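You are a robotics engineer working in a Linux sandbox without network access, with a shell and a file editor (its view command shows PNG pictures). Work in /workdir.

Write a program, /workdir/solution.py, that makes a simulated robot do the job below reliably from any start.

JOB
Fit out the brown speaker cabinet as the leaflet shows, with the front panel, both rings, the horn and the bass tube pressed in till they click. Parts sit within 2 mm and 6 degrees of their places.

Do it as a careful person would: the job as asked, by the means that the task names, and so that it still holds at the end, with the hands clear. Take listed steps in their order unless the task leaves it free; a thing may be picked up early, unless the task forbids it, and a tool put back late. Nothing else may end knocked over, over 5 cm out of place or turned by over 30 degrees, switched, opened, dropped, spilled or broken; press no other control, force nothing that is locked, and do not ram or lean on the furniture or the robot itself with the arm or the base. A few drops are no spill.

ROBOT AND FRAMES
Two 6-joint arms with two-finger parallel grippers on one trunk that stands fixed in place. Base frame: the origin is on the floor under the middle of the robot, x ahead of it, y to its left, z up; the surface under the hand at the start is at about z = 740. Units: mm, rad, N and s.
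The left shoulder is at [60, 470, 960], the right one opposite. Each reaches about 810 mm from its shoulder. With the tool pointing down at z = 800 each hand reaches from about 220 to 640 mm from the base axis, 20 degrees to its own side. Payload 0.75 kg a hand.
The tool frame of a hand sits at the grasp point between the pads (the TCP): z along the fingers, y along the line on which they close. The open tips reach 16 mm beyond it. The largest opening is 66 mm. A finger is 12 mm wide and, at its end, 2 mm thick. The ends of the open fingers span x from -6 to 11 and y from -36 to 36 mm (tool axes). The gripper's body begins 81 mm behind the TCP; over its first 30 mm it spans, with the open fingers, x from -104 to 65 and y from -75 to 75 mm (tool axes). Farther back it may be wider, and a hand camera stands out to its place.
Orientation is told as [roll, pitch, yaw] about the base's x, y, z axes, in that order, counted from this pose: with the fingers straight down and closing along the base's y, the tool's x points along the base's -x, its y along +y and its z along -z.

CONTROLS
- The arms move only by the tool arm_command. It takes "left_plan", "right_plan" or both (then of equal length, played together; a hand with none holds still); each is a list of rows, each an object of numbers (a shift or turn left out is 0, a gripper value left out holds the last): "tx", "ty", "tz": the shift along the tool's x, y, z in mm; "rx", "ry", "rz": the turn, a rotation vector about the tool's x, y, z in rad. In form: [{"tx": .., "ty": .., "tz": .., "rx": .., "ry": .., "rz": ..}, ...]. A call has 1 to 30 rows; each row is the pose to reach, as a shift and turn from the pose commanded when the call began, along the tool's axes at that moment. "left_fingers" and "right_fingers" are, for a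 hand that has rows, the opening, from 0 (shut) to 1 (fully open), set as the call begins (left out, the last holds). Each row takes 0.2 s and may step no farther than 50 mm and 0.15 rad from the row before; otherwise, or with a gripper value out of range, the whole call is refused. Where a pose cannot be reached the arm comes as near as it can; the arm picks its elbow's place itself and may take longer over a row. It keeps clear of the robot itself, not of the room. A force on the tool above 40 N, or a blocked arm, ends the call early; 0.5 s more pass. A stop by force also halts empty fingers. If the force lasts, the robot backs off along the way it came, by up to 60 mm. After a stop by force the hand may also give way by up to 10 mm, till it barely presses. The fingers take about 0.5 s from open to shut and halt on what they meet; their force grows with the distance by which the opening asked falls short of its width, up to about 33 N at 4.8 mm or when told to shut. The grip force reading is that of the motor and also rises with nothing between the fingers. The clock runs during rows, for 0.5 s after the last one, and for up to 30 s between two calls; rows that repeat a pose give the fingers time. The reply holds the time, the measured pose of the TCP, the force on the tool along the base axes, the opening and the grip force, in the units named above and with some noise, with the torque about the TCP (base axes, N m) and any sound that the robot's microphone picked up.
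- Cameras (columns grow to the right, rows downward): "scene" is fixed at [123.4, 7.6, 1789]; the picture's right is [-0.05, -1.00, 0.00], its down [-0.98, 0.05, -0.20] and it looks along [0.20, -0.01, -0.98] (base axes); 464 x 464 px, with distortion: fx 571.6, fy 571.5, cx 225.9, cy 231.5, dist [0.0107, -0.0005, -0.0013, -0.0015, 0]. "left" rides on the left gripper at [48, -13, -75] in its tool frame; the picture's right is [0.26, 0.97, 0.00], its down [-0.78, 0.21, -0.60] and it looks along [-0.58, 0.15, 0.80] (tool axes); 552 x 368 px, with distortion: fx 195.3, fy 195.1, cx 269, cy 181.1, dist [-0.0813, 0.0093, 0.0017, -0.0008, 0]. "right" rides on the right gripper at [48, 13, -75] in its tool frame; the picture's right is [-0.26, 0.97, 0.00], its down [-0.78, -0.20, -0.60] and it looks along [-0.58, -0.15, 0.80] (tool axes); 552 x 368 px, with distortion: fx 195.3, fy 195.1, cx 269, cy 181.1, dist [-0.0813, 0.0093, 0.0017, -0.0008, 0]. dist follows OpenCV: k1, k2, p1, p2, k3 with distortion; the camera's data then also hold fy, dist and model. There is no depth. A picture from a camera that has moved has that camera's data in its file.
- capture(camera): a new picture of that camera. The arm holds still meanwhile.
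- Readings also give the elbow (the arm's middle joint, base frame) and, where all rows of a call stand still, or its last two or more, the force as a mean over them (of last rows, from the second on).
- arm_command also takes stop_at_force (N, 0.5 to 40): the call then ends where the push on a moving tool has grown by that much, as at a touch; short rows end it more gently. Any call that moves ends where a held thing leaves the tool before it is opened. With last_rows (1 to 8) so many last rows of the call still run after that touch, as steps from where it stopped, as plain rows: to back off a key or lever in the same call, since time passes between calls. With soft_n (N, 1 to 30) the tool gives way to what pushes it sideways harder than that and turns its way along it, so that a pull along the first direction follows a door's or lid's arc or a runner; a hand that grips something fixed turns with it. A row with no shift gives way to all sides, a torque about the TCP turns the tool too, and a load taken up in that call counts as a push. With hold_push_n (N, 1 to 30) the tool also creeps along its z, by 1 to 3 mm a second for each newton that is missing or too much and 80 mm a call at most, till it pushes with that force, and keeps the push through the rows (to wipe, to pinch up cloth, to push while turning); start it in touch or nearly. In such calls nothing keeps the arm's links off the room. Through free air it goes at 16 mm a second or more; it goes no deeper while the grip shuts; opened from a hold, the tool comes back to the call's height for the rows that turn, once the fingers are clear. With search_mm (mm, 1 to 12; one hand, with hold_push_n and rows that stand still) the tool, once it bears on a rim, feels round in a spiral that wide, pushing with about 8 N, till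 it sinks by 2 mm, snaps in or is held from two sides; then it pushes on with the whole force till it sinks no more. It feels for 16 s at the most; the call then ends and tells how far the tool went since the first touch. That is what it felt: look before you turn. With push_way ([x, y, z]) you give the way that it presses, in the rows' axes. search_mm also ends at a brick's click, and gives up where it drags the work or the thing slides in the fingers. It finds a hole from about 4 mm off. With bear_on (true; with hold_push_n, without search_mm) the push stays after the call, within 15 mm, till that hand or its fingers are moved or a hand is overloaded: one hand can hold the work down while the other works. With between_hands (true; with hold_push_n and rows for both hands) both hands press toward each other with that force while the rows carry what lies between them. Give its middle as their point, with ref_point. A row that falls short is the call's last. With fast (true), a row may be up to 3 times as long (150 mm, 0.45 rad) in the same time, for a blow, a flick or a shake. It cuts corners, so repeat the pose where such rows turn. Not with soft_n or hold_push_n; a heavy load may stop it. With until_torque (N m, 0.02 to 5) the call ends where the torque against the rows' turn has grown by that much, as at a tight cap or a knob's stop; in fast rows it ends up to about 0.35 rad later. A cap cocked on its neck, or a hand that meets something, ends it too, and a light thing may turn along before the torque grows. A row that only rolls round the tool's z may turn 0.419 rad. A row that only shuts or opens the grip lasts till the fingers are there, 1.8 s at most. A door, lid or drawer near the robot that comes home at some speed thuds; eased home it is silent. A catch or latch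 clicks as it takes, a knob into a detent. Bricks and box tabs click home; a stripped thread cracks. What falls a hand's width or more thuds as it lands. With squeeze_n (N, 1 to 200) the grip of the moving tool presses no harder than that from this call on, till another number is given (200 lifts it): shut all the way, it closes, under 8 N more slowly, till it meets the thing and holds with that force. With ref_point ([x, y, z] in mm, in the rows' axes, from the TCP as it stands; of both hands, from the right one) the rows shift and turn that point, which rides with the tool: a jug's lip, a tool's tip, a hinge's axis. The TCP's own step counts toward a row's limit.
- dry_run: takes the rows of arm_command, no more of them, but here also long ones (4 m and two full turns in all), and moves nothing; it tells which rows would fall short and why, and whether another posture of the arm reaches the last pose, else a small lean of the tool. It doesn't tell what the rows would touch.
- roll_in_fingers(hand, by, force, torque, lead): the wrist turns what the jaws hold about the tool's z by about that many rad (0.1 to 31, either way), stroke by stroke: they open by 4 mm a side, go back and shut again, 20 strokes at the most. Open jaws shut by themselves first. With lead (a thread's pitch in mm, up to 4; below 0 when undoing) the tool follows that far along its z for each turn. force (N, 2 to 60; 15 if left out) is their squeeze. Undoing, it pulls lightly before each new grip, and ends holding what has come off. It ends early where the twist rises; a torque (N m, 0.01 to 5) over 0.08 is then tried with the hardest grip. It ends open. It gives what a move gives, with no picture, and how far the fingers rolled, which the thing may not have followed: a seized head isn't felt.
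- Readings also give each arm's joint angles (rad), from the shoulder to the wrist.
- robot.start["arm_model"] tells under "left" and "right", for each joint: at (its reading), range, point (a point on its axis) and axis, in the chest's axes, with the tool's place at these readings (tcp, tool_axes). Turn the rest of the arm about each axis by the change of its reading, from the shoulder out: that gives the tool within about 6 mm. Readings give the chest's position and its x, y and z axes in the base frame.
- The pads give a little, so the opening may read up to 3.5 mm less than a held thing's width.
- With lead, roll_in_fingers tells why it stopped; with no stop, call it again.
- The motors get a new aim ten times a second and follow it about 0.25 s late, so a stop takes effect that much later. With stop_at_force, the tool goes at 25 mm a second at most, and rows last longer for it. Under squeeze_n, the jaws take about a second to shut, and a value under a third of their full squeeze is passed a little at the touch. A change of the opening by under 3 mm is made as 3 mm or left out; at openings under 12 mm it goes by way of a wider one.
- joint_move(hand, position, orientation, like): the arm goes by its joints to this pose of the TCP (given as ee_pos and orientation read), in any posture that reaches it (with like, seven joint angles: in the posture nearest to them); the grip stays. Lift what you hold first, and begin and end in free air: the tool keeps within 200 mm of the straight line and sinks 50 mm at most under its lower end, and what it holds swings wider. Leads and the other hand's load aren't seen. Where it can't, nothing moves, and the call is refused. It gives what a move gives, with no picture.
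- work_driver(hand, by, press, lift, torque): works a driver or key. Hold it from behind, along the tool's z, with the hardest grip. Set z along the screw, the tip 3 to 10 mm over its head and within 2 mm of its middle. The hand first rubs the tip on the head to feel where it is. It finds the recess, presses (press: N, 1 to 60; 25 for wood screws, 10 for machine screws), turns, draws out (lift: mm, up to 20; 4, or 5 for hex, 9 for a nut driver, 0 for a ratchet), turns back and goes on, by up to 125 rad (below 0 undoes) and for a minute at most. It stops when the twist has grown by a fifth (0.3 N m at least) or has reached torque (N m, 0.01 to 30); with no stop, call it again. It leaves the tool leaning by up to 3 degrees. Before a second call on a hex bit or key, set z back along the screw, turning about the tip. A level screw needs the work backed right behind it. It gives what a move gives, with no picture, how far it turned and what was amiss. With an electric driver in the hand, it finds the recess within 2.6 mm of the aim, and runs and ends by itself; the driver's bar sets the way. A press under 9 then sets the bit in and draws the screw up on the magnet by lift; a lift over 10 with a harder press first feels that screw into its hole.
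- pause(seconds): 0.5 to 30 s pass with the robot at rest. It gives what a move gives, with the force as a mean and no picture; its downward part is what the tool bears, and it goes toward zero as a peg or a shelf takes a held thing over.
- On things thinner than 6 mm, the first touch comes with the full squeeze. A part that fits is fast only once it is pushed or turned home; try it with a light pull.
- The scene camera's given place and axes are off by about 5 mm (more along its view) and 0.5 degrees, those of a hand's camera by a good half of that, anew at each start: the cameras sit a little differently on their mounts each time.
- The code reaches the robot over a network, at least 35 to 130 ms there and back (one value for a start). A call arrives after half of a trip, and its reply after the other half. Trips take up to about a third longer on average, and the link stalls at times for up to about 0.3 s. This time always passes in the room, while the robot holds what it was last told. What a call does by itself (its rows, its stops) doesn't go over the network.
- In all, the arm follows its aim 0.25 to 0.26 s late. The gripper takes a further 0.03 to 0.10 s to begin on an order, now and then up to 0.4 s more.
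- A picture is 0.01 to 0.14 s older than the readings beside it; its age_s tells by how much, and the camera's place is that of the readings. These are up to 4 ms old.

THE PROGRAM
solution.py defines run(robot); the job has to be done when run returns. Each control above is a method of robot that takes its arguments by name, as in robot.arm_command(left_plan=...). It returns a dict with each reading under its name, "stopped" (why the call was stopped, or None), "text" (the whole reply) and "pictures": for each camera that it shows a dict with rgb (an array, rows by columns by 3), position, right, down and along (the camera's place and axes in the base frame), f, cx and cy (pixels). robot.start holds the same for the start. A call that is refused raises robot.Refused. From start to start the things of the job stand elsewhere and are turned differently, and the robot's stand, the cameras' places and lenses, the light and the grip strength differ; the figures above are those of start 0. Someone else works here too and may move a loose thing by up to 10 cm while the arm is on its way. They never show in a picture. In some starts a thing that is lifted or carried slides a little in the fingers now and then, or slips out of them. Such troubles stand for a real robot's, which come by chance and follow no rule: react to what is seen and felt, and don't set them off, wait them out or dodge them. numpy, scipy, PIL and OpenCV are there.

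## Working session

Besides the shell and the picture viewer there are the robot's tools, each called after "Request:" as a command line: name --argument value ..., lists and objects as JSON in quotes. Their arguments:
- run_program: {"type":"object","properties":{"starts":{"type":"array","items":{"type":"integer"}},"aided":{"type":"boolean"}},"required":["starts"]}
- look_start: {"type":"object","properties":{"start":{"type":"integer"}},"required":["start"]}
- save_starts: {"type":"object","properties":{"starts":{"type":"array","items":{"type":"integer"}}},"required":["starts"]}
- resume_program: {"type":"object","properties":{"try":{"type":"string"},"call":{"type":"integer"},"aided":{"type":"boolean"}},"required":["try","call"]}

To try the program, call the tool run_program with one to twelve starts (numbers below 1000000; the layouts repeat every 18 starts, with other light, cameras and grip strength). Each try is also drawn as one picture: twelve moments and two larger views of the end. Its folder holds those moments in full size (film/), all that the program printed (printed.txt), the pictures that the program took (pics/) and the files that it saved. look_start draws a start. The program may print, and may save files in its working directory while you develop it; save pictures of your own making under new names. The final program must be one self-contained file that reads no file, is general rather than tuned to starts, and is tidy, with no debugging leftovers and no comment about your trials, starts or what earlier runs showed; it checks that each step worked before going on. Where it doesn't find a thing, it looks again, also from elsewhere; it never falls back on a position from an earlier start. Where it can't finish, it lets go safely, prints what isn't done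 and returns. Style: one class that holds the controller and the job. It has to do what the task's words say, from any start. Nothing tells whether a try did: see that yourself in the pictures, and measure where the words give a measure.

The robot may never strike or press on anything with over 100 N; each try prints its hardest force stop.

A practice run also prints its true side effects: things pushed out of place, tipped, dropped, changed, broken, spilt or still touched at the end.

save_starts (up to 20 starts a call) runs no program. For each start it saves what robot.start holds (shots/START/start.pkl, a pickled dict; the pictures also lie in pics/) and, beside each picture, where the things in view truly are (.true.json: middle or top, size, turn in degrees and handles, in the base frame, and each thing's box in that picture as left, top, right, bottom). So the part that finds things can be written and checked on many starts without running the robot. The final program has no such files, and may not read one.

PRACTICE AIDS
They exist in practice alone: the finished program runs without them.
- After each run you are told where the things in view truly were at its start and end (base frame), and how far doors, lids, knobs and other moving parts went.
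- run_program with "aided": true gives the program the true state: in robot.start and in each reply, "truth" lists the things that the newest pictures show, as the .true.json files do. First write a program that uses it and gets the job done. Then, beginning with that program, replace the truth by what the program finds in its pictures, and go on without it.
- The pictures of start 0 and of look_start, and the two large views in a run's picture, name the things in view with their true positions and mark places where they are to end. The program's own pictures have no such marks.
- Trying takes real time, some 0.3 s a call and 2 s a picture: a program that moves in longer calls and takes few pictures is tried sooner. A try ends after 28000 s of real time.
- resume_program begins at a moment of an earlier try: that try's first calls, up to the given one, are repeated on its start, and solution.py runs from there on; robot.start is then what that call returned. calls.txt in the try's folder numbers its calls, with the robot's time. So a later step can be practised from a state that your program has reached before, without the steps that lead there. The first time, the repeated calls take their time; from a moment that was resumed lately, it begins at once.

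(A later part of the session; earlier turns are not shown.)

```bash
cd /workdir; cat src/10_geometry* src/15_hand* src/20_things* src/25_grasps*
```

```text
"""Fit out the slim speaker cabinet as its leaflet shows.

Every thing is known by its shape.  The cameras find it by laying that shape's
edges and colours over the picture, and the cabinet and the fingertips serve as
the marks against which the arms are calibrated.  A part goes to its place in
one carry where an arm can do that, else by way of a free spot on the table.
Lengths are in mm and angles in rad; a pose is a 4 x 4 matrix.
"""
from functools import cache
from itertools import product
from types import SimpleNamespace as Record

import cv2
import numpy as np
from numpy.linalg import inv, norm
from scipy.optimize import least_squares
from scipy.spatial import ConvexHull, KDTree
from scipy.spatial.transform import Rotation

# ---------------------------------------------------------------- poses

X, Y, Z = np.eye(3)
DEGREE = np.pi / 180
TABLE = 740.0
CLUTTER = 40.0
AMPLE = 25.0
WORKPLACE = (220, 720), (-540, 420)


def unit(vector):
    return vector / norm(vector, axis=-1, keepdims=True)


def turn(vector):
    return Rotation.from_rotvec(vector).as_matrix()


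def turn_vector(axes):
    return Rotation.from_matrix(axes).as_rotvec()


def turn_y(angle):
    cos, sin = np.cos(angle), np.sin(angle)
    return np.array([[cos, 0, sin], [0, 1, 0], [-sin, 0, cos]])


def turn_z(angle):
    cos, sin = np.cos(angle), np.sin(angle)
    return np.array([[cos, -sin, 0], [sin, cos, 0], [0, 0, 1]])


def frame(place=(0, 0, 0), axes=np.eye(3)):
    pose = np.eye(4)
    pose[:3, :3], pose[:3, 3] = axes, place
    return pose


def carry(pose, points):
    return points @ pose[:3, :3].T + pose[:3, 3]


def shifted(pose, shift):
    return frame(pose[:3, 3] + shift, pose[:3, :3])


def nudged(pose, step):
    """The pose after a step: a shift, and a turn about its own origin."""
    return frame(pose[:3, 3] + step[:3], turn(step[3:]) @ pose[:3, :3])


def step_between(first, second):
    return np.r_[second[:3, 3] - first[:3, 3], turn_vector(second[:3, :3] @ first[:3, :3].T)]


def heading(pose):
    return np.arctan2(pose[1, 0], pose[0, 0])


def levelled(pose, rest=np.eye(4)):
    """The nearest pose in which a thing that rests so is on the table."""
    base = pose @ inv(rest)
    return frame([*base[:2, 3], TABLE], turn_z(heading(base))) @ rest


def around(pose, reach):
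    return [(middle - reach, middle + reach) for middle in pose[:2, 3]]


def spread(shifts, degrees, axes=np.eye(3)):
    """How far a pose may be off: six steps of one standard deviation, as columns."""
    return np.kron(np.eye(2), axes) * np.r_[shifts, np.multiply(degrees, DEGREE)]


# ---------------------------------------------------------------- the arms

LINK, ELBOW_OFFSET, WRIST_TO_TCP, WRIST_REACH = 300.0, 59.55, 199.75, 596.0
JOINT_LOW = np.array([-2.9, -1.7, 0.52, -2.6, 0.19, -2.98])
JOINT_HIGH = np.array([2.9, 1.238, 2.9, 2.6, 2.15, 2.98])
JOINT_PLAY = np.array([5, 12, 8, 2.5, 3, 4.5]) * 1e-3
JOINT_SAG = np.array([0.3, 12, 12, 2.5, 4, 1.5]) * 1e-3
JOINT_SCATTER = np.array([0.4, 1.5, 1.6, 0.6, 1.2, 0.8]) * 1e-3
REVERSAL_ERROR = np.array([0.2, 2, 1, 0.4, 0.6, 0.3])
JOINT_STIFFNESS = np.array([280, 275, 250, 80, 90, 50]) * 1e3
STRAIGHT_DOWN = np.diag([-1.0, 1, -1])
FULL_OPENING = 66.0
STAND_CORNER = np.array([165, 0, 950])

# What calibration finds, and how large it may be: the offsets of all joints but the first, the camera's seat,
# the shoulder's height, and the place and heading of the cabinet that serves as the mark.
RIG_ERRORS = np.r_[np.multiply([0.5, 0.5, 2.2, 2.2, 2.2], DEGREE), 4, 4, 4, [0.3 * DEGREE] * 3, 1.5, 20, 20, 4 * DEGREE]


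def make_rig(hand, errors=0 * RIG_ERRORS):
    """An arm's geometry, with its errors given as shares of their usual sizes."""
    side, errors = 1 if hand == "right" else -1, errors * RIG_ERRORS
    axes = [[-0.256 * side, -0.776, -0.577], [0.967, -0.205 * side, -0.153 * side], [0, -0.597, 0.802]]
    mount = frame([48, 13 * side, -75], Rotation.from_matrix(axes).as_matrix())
    return Record(mirror=np.array([side, 1, 1, side, 1, side]), offsets=np.r_[0, errors[:5]],
                  mount=nudged(mount, errors[5:11]), shoulder=np.array([60, -470 * side, 960 + errors[11]]))


def chain(rig, joints):
    """The tool's pose at these joint readings, with a point and the axis of each joint."""
    swing, lift, bend, roll, pitch, spin = (joints + rig.offsets) * rig.mirror
    swung = turn_z(swing)
    elbow = rig.shoulder + swung @ turn_y(lift) @ [ELBOW_OFFSET, 0, LINK]
    forearm = swung @ turn_y(lift + bend)
    wrist = elbow + LINK * forearm[:, 2]
    rolled = forearm @ turn_z(roll)
    tool = rolled @ turn_y(pitch) @ turn_z(spin)
    points = np.array([rig.shoulder, rig.shoulder, elbow, wrist, wrist, wrist])
    axes = np.array([Z, swung[:, 1], swung[:, 1], forearm[:, 2], rolled[:, 1], tool[:, 2]])
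    return frame(wrist + WRIST_TO_TCP * tool[:, 2], tool), points, axes * rig.mirror[:, None]


def forward(rig, joints):
    return chain(rig, joints)[0]


def jacobian(rig, joints, point=(0, 0, 0)):
    """How a point that rides with the tool shifts and turns with each joint."""
    tool, points, axes = chain(rig, joints)
    return np.r_[np.cross(axes, carry(tool, np.array(point)) - points).T, axes.T]


def inverse(rig, tool):
    """The joint readings, elbow up, that bring the tool to a pose."""
    wrist = tool[:3, 3] - WRIST_TO_TCP * tool[:3, 2] - rig.shoulder
    upper, crook = np.hypot(LINK, ELBOW_OFFSET), np.arctan2(ELBOW_OFFSET, LINK)
    bend = np.arccos(np.clip((wrist @ wrist - upper**2 - LINK**2) / (2 * upper * LINK), -1, 1))
    swing = np.arctan2(wrist[1], wrist[0])
    lift = np.arctan2(norm(wrist[:2]), wrist[2])
    lift -= np.arctan2(LINK * np.sin(bend), upper + LINK * np.cos(bend))
    rest = (turn_z(swing) @ turn_y(lift + bend)).T @ tool[:3, :3]
    roll, spin = np.arctan2(rest[1, 2], rest[0, 2]), np.arctan2(rest[2, 1], -rest[2, 0])
    pitch = np.arccos(np.clip(rest[2, 2], -1, 1))
    return np.array([swing, lift - crook, bend + crook, roll, pitch, spin]) * rig.mirror - rig.offsets


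def joint_margin(rig, joints):
    """How far the joints stay from the ends of their travel."""
    return np.minimum(joints * rig.mirror - JOINT_LOW, JOINT_HIGH - joints * rig.mirror).min()


def drawn_in(rig, tool, by):
    """The pose moved toward the shoulder by so much, and farther if it is out of reach."""
    wrist = tool[:3, 3] - WRIST_TO_TCP * tool[:3, 2] - rig.shoulder
    out = norm(wrist[:2])
    by = max(min(by, out - 250), out - np.sqrt(max(WRIST_REACH**2 - wrist[2] ** 2, 1)), 0)
    return shifted(tool, -by * unit(wrist * [1, 1, 0]))


def eased(step, pace):
    """Shares of a step, one for each row, that start and stop softly."""
    count = int(1.5 * max(norm(step[:3]) / pace, norm(step[3:]) / 0.12) + 1.9)
    share = np.arange(1, count + 1) / count
    return share**2 * (3 - 2 * share)


def straight_path(rig, start, goal, pace=30):
    step = step_between(start, goal)
    return [inverse(rig, nudged(start, share * step)) for share in eased(step, pace)]


def joint_path(rig, start, goal, pace=38):
    first, last = inverse(rig, start), inverse(rig, goal)
    step = np.r_[goal[:3, 3] - start[:3, 3], np.abs(last - first).max(), 0, 0]
    return [first + share * (last - first) for share in eased(step, pace)]


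# ---------------------------------------------------------------- shapes


def block(x, y, z):
    return np.array(list(product(x, y, z)), float)


def round_points(radius, z, middle=(0, 0), count=24):
    angles = np.arange(count) * 2 * np.pi / count
    return np.c_[radius * np.cos(angles), radius * np.sin(angles), np.full(count, z)] + [*middle, 0]


def drum(radius, z, middle=(0, 0)):
    return np.vstack([round_points(radius, height, middle) for height in z])


def cone(radii, z):
    return np.vstack([round_points(radius, height) for radius, height in zip(radii, z)])


def revolved(section):
    """A hollow round body with this cross-section of radii and heights, as a list of convex pieces."""
    rims = [round_points(radius, z, count=16) for radius, z in section]
    return [np.vstack([rim[[k - 1, k]] for rim in rims]) for k in range(16)]


def collar(inner, outer, z):
    return revolved(product((inner * 1.02, outer), z))


def line(start, end, pitch=2.0):
    """An edge: rows of a point and the edge's direction there."""
    start, end = np.array(start, float), np.array(end, float)
    count = int(np.clip(norm(end - start) / pitch, 3, 50))
    points = start + (np.arange(count)[:, None] + 1) / (count + 1) * (end - start)
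    return np.c_[points, np.tile(unit(end - start), (count, 1))]


def rectangle(x, y, z):
    return [line((x[0], v, z), (x[1], v, z)) for v in y] + [line((u, y[0], z), (u, y[1], z)) for u in x]


def uprights(x, y, z):
    return [line((u, v, z[0]), (u, v, z[1])) for u, v in product(x, y)]


def box_edges(x, y, z):
    return rectangle(x, y, z[1]) + rectangle(x, y, z[0]) + uprights(x, y, z)


def carry_edge(pose, edge):
    return np.c_[carry(pose, edge[:, :3]), edge[:, 3:] @ pose[:3, :3].T]


def spots(x, y, z, count):
    return block(np.linspace(*x, count[0]), np.linspace(*y, count[1]), [z])


def bands(*rims, count=10):
    return np.vstack([round_points(radius, z, count=count) for radius, z in rims])


def circle(radius, z, middle=(0, 0)):
    points = round_points(radius, z, middle, int(np.clip(3 * radius, 24, 64)))
    return np.c_[points, unit(np.cross(Z, points - [*middle, 0]))]


def rod(radius, z, middle=(0, 0)):
    """A round wall, whose outline depends on where it is seen from."""
    return block([middle[0]], [middle[1]], z), radius


def shape(solids, edges=(), rods=(), paint=None, turns=1):
    """A thing's convex pieces, the edges that show on it, and spots of known colour.

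    It looks the same at so many turns about its z axis; 0 stands for a round thing.
    """
    faces = [np.unique(ConvexHull(solid).equations.round(4), axis=0) for solid in solids]
    corners = np.vstack(solids)
    return Record(planes=np.vstack(faces), starts=np.cumsum([0] + [len(f) for f in faces[:-1]]),
                  corners=corners[ConvexHull(corners).vertices], edges=list(edges), rods=rods,
                  low=corners.min(0), high=corners.max(0), radius=norm(corners[:, :2], axis=1).max(),
                  size=norm(corners, axis=1).max(), paint=paint or {}, turns=turns, solids=solids)


def merged(*members):
    """One shape made of several, each given with its pose."""
    solids, edges, rods, paint = [], [], [], {}
    for form, pose in members:
        solids += [carry(pose, solid) for solid in form.solids]
        edges += [carry_edge(pose, edge) for edge in form.edges]
        rods += [(carry(pose, ends), radius) for ends, radius in form.rods]
        for colour, points in form.paint.items():
            paint[colour] = np.vstack([*paint.get(colour, []), carry(pose, points)])
    return shape(solids, edges, rods, paint, members[0][0].turns)


def squashed(form, way, share):
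    return merged((form, frame(axes=np.eye(3) - (1 - share) * np.outer(way, way))))


def on_table(form, axes):
    """The pose in which a shape with these axes stands on the origin."""
    corners = form.corners @ axes.T
    return frame(-np.r_[(corners.min(0) + corners.max(0))[:2] / 2, corners[:, 2].min()], axes)


def footprint(form, pose):
    return cv2.convexHull(carry(pose, form.corners)[:, :2].astype(np.float32))[:, 0]


def distance(form, points):
    """How far each point lies outside a shape, at the least."""
    heights = points @ form.planes[:, :3].T + form.planes[:, 3]
    return np.maximum.reduceat(heights, form.starts, axis=1).min(1)


def gap(form, pose, points):
    """The least distance from points to a shape, as far as it is less than ample."""
    local = carry(inv(pose), points)
    near = local[((local > form.low - AMPLE) & (local < form.high + AMPLE)).all(1)]
    return distance(form, near).min(initial=AMPLE) if len(near) else AMPLE


def hidden(form, eye, points, margin):
    """Which points have the shape, grown by the margin, between them and the eye."""
    slope = (points - eye) @ form.planes[:, :3].T + 1e-9
    crossing = (margin - form.planes[:, :3] @ eye - form.planes[:, 3]) / slope
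    enter = np.maximum.reduceat(np.where(slope < 0, np.maximum(crossing, 0), 0), form.starts, axis=1)
    leave = np.minimum.reduceat(np.where(slope > 0, np.minimum(crossing, 1), 1), form.starts, axis=1)
    return (enter < leave).any(1)


def outline(form, eye):
    """The shape's edge points for this eye, and the number of the edge that each is on."""
    edges = list(form.edges)
    for (start, end), radius in form.rods:
        across = np.cross(unit(end - start), eye - start)
        cos = min(radius / (norm(across) + 1e-9), 1)
        across = unit(across + 1e-9)
        for sin in (np.sqrt(1 - cos**2), -np.sqrt(1 - cos**2)):
            offset = radius * (cos * np.cross(across, unit(end - start)) + sin * across)
            edges.append(line(start + offset, end + offset, 1.2))
    return np.vstack(edges), np.repeat(np.arange(len(edges)), [len(edge) for edge in edges])


# ---------------------------------------------------------------- the hand


@cache
def finger_shape(opening, hand):
    """Both fingers in the tool frame, with the edges that stand out in the hand's own camera."""
    sections = ((16, -2, 8.3, 0, 1.2), (-18, -14, 17.9, 3.7, 10.3), (-57, -28, 19.8, 8, 35))
    rims = [block((far, near), (inner, outer), [z]) for z, far, near, inner, outer in sections]
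    pieces = np.vstack(rims[:2]), np.vstack(rims[1:]), block((-20, 25.8), (9.1, 26.2), (-46.6, -72))
    solids, edges = [], []
    for side in (1, -1):
        marks = [line((-2.06, 0.05, 16), (-24.03, 6.12, -45)), line((-1.6, 0.05, 16.15), (7.9, 0.05, 16.15), 1.2)]
        if (side > 0) == (hand == "right"):
            marks.append(line((8.22, 1.15, 16), (14.48, 17.13, -18), 1.5))
        else:
            marks.append(line((8.34, 0.05, 16), (18.12, 3.43, -18), 1.5))
        solids += [(piece + Y * opening / 2) * [1, side, 1] for piece in pieces]
        edges += [(mark + np.r_[Y * opening / 2, 0, 0, 0]) * np.tile([1, side, 1], 2) for mark in marks]
    return shape(solids, edges)


@cache
def hand_points(opening):
    """Points all over the fingers, and points all over the gripper's body."""
    finger = []
    for z in (*np.arange(16, -20, -2.5), *np.arange(-22, -75, -6)):
        far, near, outer = (np.interp(-z, (-16, 18, 45, 54, 72), sizes) for sizes in
                            ((-3.5, -15, -24, -25, -26), (9, 19, 27, 37, 37), (2.5, 17, 27, 28, 28)))
        finger.append(block(np.linspace(far, near, 5), (opening / 2, opening / 2 + outer), [z]))
    parts = (((-35, 30), (-80, 80), (-81, -130)), ((30, 66), (-30, 30), (-74, -115)),
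             ((-110, -35), (-30, 30), (-92, -150)), ((-42, 42), (-42, 42), (-130, -240)))
    body = [block(*(np.linspace(*span, int(np.ptp(span) / 14) + 2) for span in part)) for part in parts]
    body = [points[((points == points.min(0)) | (points == points.max(0))).any(1)] for points in body]
    return np.vstack(finger + [points * [1, -1, 1] for points in finger]), np.vstack(body)


# ---------------------------------------------------------------- the things

# Brightness, redness and blueness against the table, and how much each varies.
COLOURS = {
    "table": ((0, 0, 0), (0.2, 0.05, 0.07)),
    "brown": ((-0.45, 0.27, -0.14), (0.35, 0.1, 0.08)),
    "wood": ((-0.3, 0.18, -0.25), (0.5, 0.06, 0.08)),
    "black": ((-1.0, 0.01, -0.01), (0.36, 0.07, 0.09)),
    "grey": ((-0.53, 0, 0.05), (0.2, 0.05, 0.06)),
    "yellow": ((-0.03, 0.2, -0.8), (0.4, 0.08, 0.25)),
    "green": ((-0.35, -0.42, -0.3), (0.3, 0.16, 0.15)),
    "cream": ((0.27, 0.06, -0.23), (0.22, 0.05, 0.07)),
    "red": ((-0.7, 0.75, -0.02), (0.3, 0.22, 0.1)),
    "silver": ((0.15, 0.01, 0.02), (0.4, 0.05, 0.06)),
    "gold": ((0.1, 0.05, -0.12), (0.3, 0.06, 0.08)),
    "paper": ((0.23, 0.035, -0.01), (0.25, 0.05, 0.06)),
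}

# The cabinet's x axis points to the end marked FOAM; a part's axes are the cabinet's when it is in its place.
RIM, LEDGE, PANEL_TOP = 62.0, 56.0, 71.8
SLOTS = (-66.0, 35.0)
HOLES = ((-86.0, 12.2), (-37.0, 22.4), (14.0, 13.4), (65.0, 22.4))
LEAFLET_LEAN, LEAFLET_WIDTH, LEAFLET_DEPTH = 16 * DEGREE, 420.0, 120.0


def cabinet_shape():
    solids = [block((-116, 116), (-38, 38), (0, 8.1)), block((-42, 11.6), (-21.9, 21.9), (0, 18))]
    edges = box_edges((-116, 116), (-38, 38), (0.6, RIM)) + rectangle((-110, 110), (-32, 32), RIM)
    edges += rectangle((-108, 108), (-30, 30), RIM - 2) + rectangle((64.7, 78.9), (-20, 20), 8.35)
    edges += rectangle((-103, 103), (-30, 30), 8.1) + rectangle((-42, 11.6), (-21.9, 21.9), 18)
    wall = ((6, 0), (6, RIM), (0, RIM), (-2, RIM - 2), (-2, 0))
    for side in (1, -1):
        solids.append(np.array([(u, side * (32 + out), z) for u in (-116, 116) for out, z in wall]))
        solids.append(np.array([(side * (110 + out), v, z) for v in (-38, 38) for out, z in wall]))
        solids.append(block((103 * side, 116 * side), (-31, 31), (0, LEDGE)))
        edges.append(line((103 * side, -30, 55.5), (103 * side, 30, 55.5)))
        for slot, end in product(SLOTS, (1, -1)):
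            rib = (slot + 3.4 * end, slot + 7.5 * end)
            solids.append(block(rib, (23.9 * side, 31 * side), (0, 52)))
            edges += [line((u, 23.9 * side, 10), (u, 23.9 * side, 48), 4) for u in rib]
    paint = {"brown": spots((-110, 110), (-35, 35), RIM, (11, 2)), "wood": spots((-95, 55), (-14, 14), 18, (6, 3))}
    return shape(solids, edges, paint=paint)


def leaflet_shape():
    sheet = frame(axes=turn_y(LEAFLET_LEAN) @ [[0, 0, -1], [0, 1, 0], [1, 0, 0]])
    edges = rectangle((5, 306), (-210, 210), 0) + rectangle((30.4, 70.2), (-194.8, -73.6), 0)
    dark = np.array([(36, -90), (64, -90), (37, -142), (63, -142), (36, 30), (48, 0), (60, -35), (225, 125)])
    paint = {"yellow": block((44, 56), (-115, -168), [0]), "black": np.c_[dark, 0 * dark[:, 0]],
             "paper": block((22, 110, 195), (190, 60, -60, -190), [0])}
    return shape([carry(sheet, block((0, 306), (-210, 210), (-3, 0)))], [carry_edge(sheet, edge) for edge in edges],
                 paint={colour: carry(sheet, points) for colour, points in paint.items()})


def stand_shape():
    walls = [block((24 * side + 3.6 * end, 24 * side + 5.4 * end), (-24, 24), (0, 15.6))
             for side, end in product((1, -1), (1, -1))]
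    edges = rectangle((-38, 38), (-24, 24), 4.5) + [line((x, -24, 15.5), (x, 24, 15.5)) for x in (-28, -20, 20, 28)]
    return shape([block((-38, 38), (-24, 24), (0, 4.5)), *walls], edges + rectangle((-38, 38), (-24, 24), 0.6),
                 paint={"black": spots((-14, 14), (-18, 18), 4.5, (3, 4))}, turns=2)


def brace_shape():
    faces, ends = (-2.9, 2.9), (-29, 29)
    solids = [block(faces, (10 * side, 29 * side), (0, 46.5)) for side in (1, -1)]
    solids += [block(faces, ends, z) for z in ((0, 13.4), (33.4, 46.5))]
    holes = [carry_edge(frame((x, 0, 23.4), turn_y(np.pi / 2)), circle(11.2, 0)) for x in faces]
    paint = np.vstack([spots((0, 0), (-25, 25), 46.5, (1, 7)), block(faces, (-20, 20), (20, 40))])
    return shape(solids, box_edges(faces, ends, (0.7, 46.4)) + holes, paint={"wood": paint}, turns=2)


def foam_shape():
    size = (-18.5, 18.5), (-23.55, 23.55), (1.2, 34.7)
    paint = [spots((-14, 14), (-19, 19), z, (3, 4)) for z in size[2]]
    paint += [block(size[0], (-12, 12), (12, 24)), block((-9, 9), size[1], (12, 24))]
    return shape([block(*size)], box_edges(*size), paint={"cream": np.vstack(paint)}, turns=2)


def board_shape():
    capacitor, coil = frame((-14, 0, 7.25), turn(X * np.pi / 2)), (8, 0)
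    solids = [block((-23.2, 23.2), (-18.2, 18.2), (0, 1)), drum(10.8, (0, 22), coil), drum(11.9, (20.5, 22), coil),
              carry(capacitor, drum(5.05, (-12.9, 12.9)))]
    edges = rectangle((-23.2, 23.2), (-18.25, 18.25), 0.8) + [circle(11.86, 21.9, coil), circle(11.86, 2.3, coil)]
    edges += [carry_edge(capacitor, circle(5.05, end)) for end in (-12.9, 12.9)]
    rods = [rod(10.8, (4, 19), coil), (carry(capacitor, block([0], [0], (-12.9, 12.9))), 5.05)]
    paint = {"green": block((-20, -5, 8, 20), (-15.5, 15.5), (0, 1)), "yellow": spots((-14, -14), (-9, 9), 12.3, (1, 4)),
             "black": round_points(6, 22, coil, 4)}
    return shape(solids, edges, rods, paint)


def panel_shape():
    size = (-107.45, 107.45), (-29.55, 29.55), (0, 15.65)
    edges = box_edges(*size) + [circle(radius, 15.65, (u, 0)) for u, radius in HOLES]
    return shape([block(*size)], edges, paint={"grey": block((-100, -68, -8, 14, 36, 92), (-23, 23), [15.65])})


def woofer_shape():
    solids = [drum(25.85, (23.4, 24.1)), *collar(21, 25.7, (23.4, 29)), drum(16.1, (0, 11.5)),
              cone((12, 21.5), (11.5, 23.4))]
    edges = [circle(18.55, 28.6), circle(25.9, 29.3), circle(25.85, 23.4), circle(6.75, 24.2), circle(16.15, 0.6)]
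    paint = {"yellow": round_points(13, 26.5, count=10), "black": bands((23, 29.3), (16.2, 6), (23.5, 23.4))}
    return shape(solids, edges, [rod(16.15, (0.6, 11.5))], paint, turns=0)


def tweeter_shape():
    solids = [drum(15.8, (11.75, 17.5)), drum(12.6, (0, 11.75)), cone((7.7, 7.7, 6, 3), (17.5, 19, 21.6, 23))]
    edges = [circle(15.9, 17.5), circle(15.65, 11.3), circle(7.8, 18.7), circle(12.6, 1.4)]
    paint = {"black": bands((12, 17.5), (12.6, 5), (9, 0)), "gold": round_points(2.5, 23.1, count=3)}
    return shape(solids, edges, paint=paint, turns=0)


def ring_shape():
    edges = [circle(29.25, 10), circle(23.4, 10), circle(29.5, 0.6), circle(23.4, 6.8)]
    return shape(collar(23.4, 29.3, (6.8, 10)) + collar(26.5, 29.3, (0, 6.8)), edges,
                 paint={"silver": bands((26.3, 10), (29.3, 5), (28, 0))}, turns=0)


def horn_shape():
    edges = [circle(19.33, 14), circle(19.33, 0.6), circle(9.3, 8.45), circle(14.95, 14)]
    return shape(collar(15, 19.3, (0, 14)) + collar(9.3, 15, (8, 8.4)), edges, [rod(19.33, (0.6, 14))],
                 {"red": bands((16.5, 14), (19.3, 7), (17.5, 0))}, turns=0)


def tube_shape():
    solids = revolved(((9.4, 0), (9.9, 0), (11.55, 2.9), (11.55, 36.3), (9.4, 36.3)))
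    solids += revolved(((9.4, 36.3), (15.85, 36.3), (15.85, 44), (13.3, 44), (9.4, 40)))
    rims = ((15.85, 44), (15.85, 36.3), (9.2, 40.1), (13.1, 44), (9.4, 0), (11.55, 2.9))
    paint = bands((11.6, 8), (11.6, 19), (11.6, 30), (12, 43), count=7)
    return shape(solids, [circle(*rim) for rim in rims], [rod(11.55, (2.9, 36.3)), rod(15.85, (36.3, 44))],
                 {"black": paint}, turns=0)


FORMS = {"cabinet": cabinet_shape(), "leaflet": leaflet_shape(), "stand": stand_shape(), "brace": brace_shape(),
         "foam": foam_shape(), "board": board_shape(), "panel": panel_shape(), "woofer": woofer_shape(),
         "tweeter": tweeter_shape(), "ring": ring_shape(), "horn": horn_shape(), "tube": tube_shape()}


IN_STAND = [frame((x, 0, 5)) for x in (-24, 24)]
FORMS["rack"] = merged(*((FORMS["brace"], pose) for pose in IN_STAND), (FORMS["stand"], frame()))


def tipped(name, way, *angles):
    """Poses in which a part lies on the table, turned about a level axis by so many degrees."""
    return [on_table(FORMS[name], turn(way * angle * DEGREE)) for angle in angles]


# How a thing may rest, where that is not just upright on the table, and how else it may lie after a fall.
RESTS = {"tube": [shifted(*tipped("tube", Y, 84), -0.7 * Z), frame()], "brace": [frame(5 * Z), frame()]}
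TUMBLES = {"brace": tipped("brace", Y, 90), "foam": tipped("foam", X, 90) + tipped("foam", Y, 90),
           "board": tipped("board", X, 107, -107) + tipped("board", Y, 98, -121, 180),
           "panel": tipped("panel", X, 90, -90), "woofer": tipped("woofer", Y, 67.4, 180),
           "tweeter": tipped("tweeter", Y, 74.8, 154), "ring": tipped("ring", Y, 90, 180),
           "horn": tipped("horn", Y, 90, 180), "tube": tipped("tube", Y, 180)}

# The leaflet's steps: which part goes where in the cabinet.
STEPS = (("brace", SLOTS[0], 8.1), ("brace", SLOTS[1], 8.1), ("foam", 71.6, 8.1), ("board", -15.3, 18),
         ("panel", 0, LEDGE), ("tweeter", 14, 60), ("woofer", -37, 48.5), ("woofer", 65, 48.5),
         ("horn", 14, PANEL_TOP), ("ring", -37, PANEL_TOP), ("ring", 65, PANEL_TOP), ("tube", -86, 35.5))
CLICKING = "panel", "horn", "ring", "tube"


def thing(name, pose=None):
    rests = RESTS.get(name, [frame()])
    return Record(name=name, form=FORMS[name], pose=pose, rests=rests, rest=rests[0], falls=[], lost=False, tries=0)


# ---------------------------------------------------------------- grasps

FINGERTIP = np.array([3.0, 0, 16])
TILTS = [0] + [sign * tilt for tilt in (6, 12, 18, 24, 29, 34, 38, 42, 45, 48, 52) for sign in (1, -1)]
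DETOUR = 7.0


def grasps(points, beyond, width, spins, tilts=TILTS, spare=(9, 7), squeeze=200, give=5, cost=0):
    """Ways to take a part, as poses of the tool in the part's frame.

    The pads meet it at a point, with the tips so far beyond that.  The tool is spun about the part's upright
    and tilted about the line on which the fingers close.  They open wider by the spares to take it and to let go.
    """
    taking, leaving = (min(width + extra, FULL_OPENING) for extra in spare)
    return [Record(tool=frame(point, turn_z(spin * DEGREE) @ turn_y(tilt * DEGREE) @ STRAIGHT_DOWN)
                   @ frame(beyond * Z - FINGERTIP), width=width, taking=taking, leaving=leaving, squeeze=squeeze,
                   give=give, cost=cost + 0.04 * norm(np.subtract(point, points[0])))
            for point, spin, tilt in product(points, spins, tilts)]


SOFTLY = {"spare": (10, 2), "squeeze": 6, "give": 14}
GRASPS = {
    "brace": grasps([(0, 0, 41), (0, 10, 41), (0, -10, 41)], 6, 6, [90], spare=(12, 9))
    + grasps([(0, 0, 43)], 7, 58.4, [0], cost=2) + grasps([(0, 0, 40)], -1, 58.4, [0], (-60, -52, 52, 60), cost=4),
    "foam": grasps([(0, 0, 31), (0, 10, 31), (0, -10, 31)], 6, 38, [90], **SOFTLY)
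    + grasps([(0, 0, 31)], 6, 48, [0], **SOFTLY),
    "board": grasps([(8, 0, 19)], 7, 23, range(0, 360, 30)),
    "panel": grasps([(0, 0, 12)], 8, 59, [0, 180], range(-24, 25, 6))
    + grasps([(-7, 0, 12)], 8, 18, [90, -90], range(-18, 19, 6), cost=3),
    "tweeter": grasps([(0, 0, 15)], 8.5, 31.6, [0]) + grasps([(0, 0, 15)], 4, 31.6, [0], cost=3),
    "woofer": grasps([(0, 0, 26.5)], 9, 51.7, [0]) + grasps([(0, 0, 26.5)], 4, 51.7, [0], cost=3),
    "horn": grasps([(0, 0, 9)], 6, 38.6, [0]) + grasps([(0, 0, 10)], 5, 38.6, [0], cost=1)
    + grasps([(0, 0, 10)], 2, 38.6, [0], TILTS[11:], cost=4),
    "ring": grasps([(0, 0, 6)], 4, 58.6, [0]) + grasps([(0, 0, 7)], 4, 58.6, [0], cost=0.5),
    "tube": grasps([(0, 0, 40)], 8.5, 31.7, [0], [-84, -66, -58, -50, -42, -34, 0, 34, 42, 50, 58, 66, 84]),
}

# Where the fingertips push a part that is in its place but not home.
PUSHES = {name: grasps([(u, 0, FORMS[name].high[2])], 0, opening, spins, spare=(0, 0)) for name, u, opening, spins in (
    ("brace", 0, 30, [0]), ("foam", 0, 18, range(0, 180, 15)), ("board", 8, 8, range(0, 180, 30)),
    ("panel", -7, 38, [0]), ("tweeter", 0, 23, [0]), ("woofer", 0, 43, [0]), ("horn", 0, 31, [0]),
    ("ring", 0, 50, [0]), ("tube", 0, 24, [0]))}

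# How far above its place a part may be let go, and from how far above it it slides home if it catches.
DROPS = {"brace": (0, 16, 18, 21), "foam": (0, 2, 4, 7, 11, 15, 18), "panel": (3, 4), "tweeter": (2, 5, 7),
         "woofer": (2, 5, 8), "tube": (5, 7, 9)}
GUIDED = {"brace": 30, "tube": 22}

# How far above its place a part is clear of everything, and how far above it the fit gets tight.
HEIGHTS = {"brace": (54, 54), "foam": (54, 0), "board": (44, 5.5), "panel": (6, 6), "tweeter": (12, 12),
           "woofer": (24, 8), "horn": (12, 6), "ring": (6, 6), "tube": (37, 37)}


def alike(form, pose):
    """All the poses in which a shape looks as it does in this one."""
    count = form.turns or 48
    return [pose @ frame(axes=turn_z(2 * np.pi * k / count)) for k in range(count)]


def strain(rig, tool, rise):
    """How awkward it is for an arm to be at a pose and so far above it."""
    joints = inverse(rig, tool)
    margin = joint_margin(rig, joints)
    if margin > 0.02:
        margin = min(margin, joint_margin(rig, inverse(rig, shifted(tool, rise * Z))))
    return 4 * np.arccos(-tool[2, 2].clip(-1, 1)) ** 2 + 0.1 / margin + 0.05 * joints[5] ** 2 if margin > 0.02 else np.inf
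```

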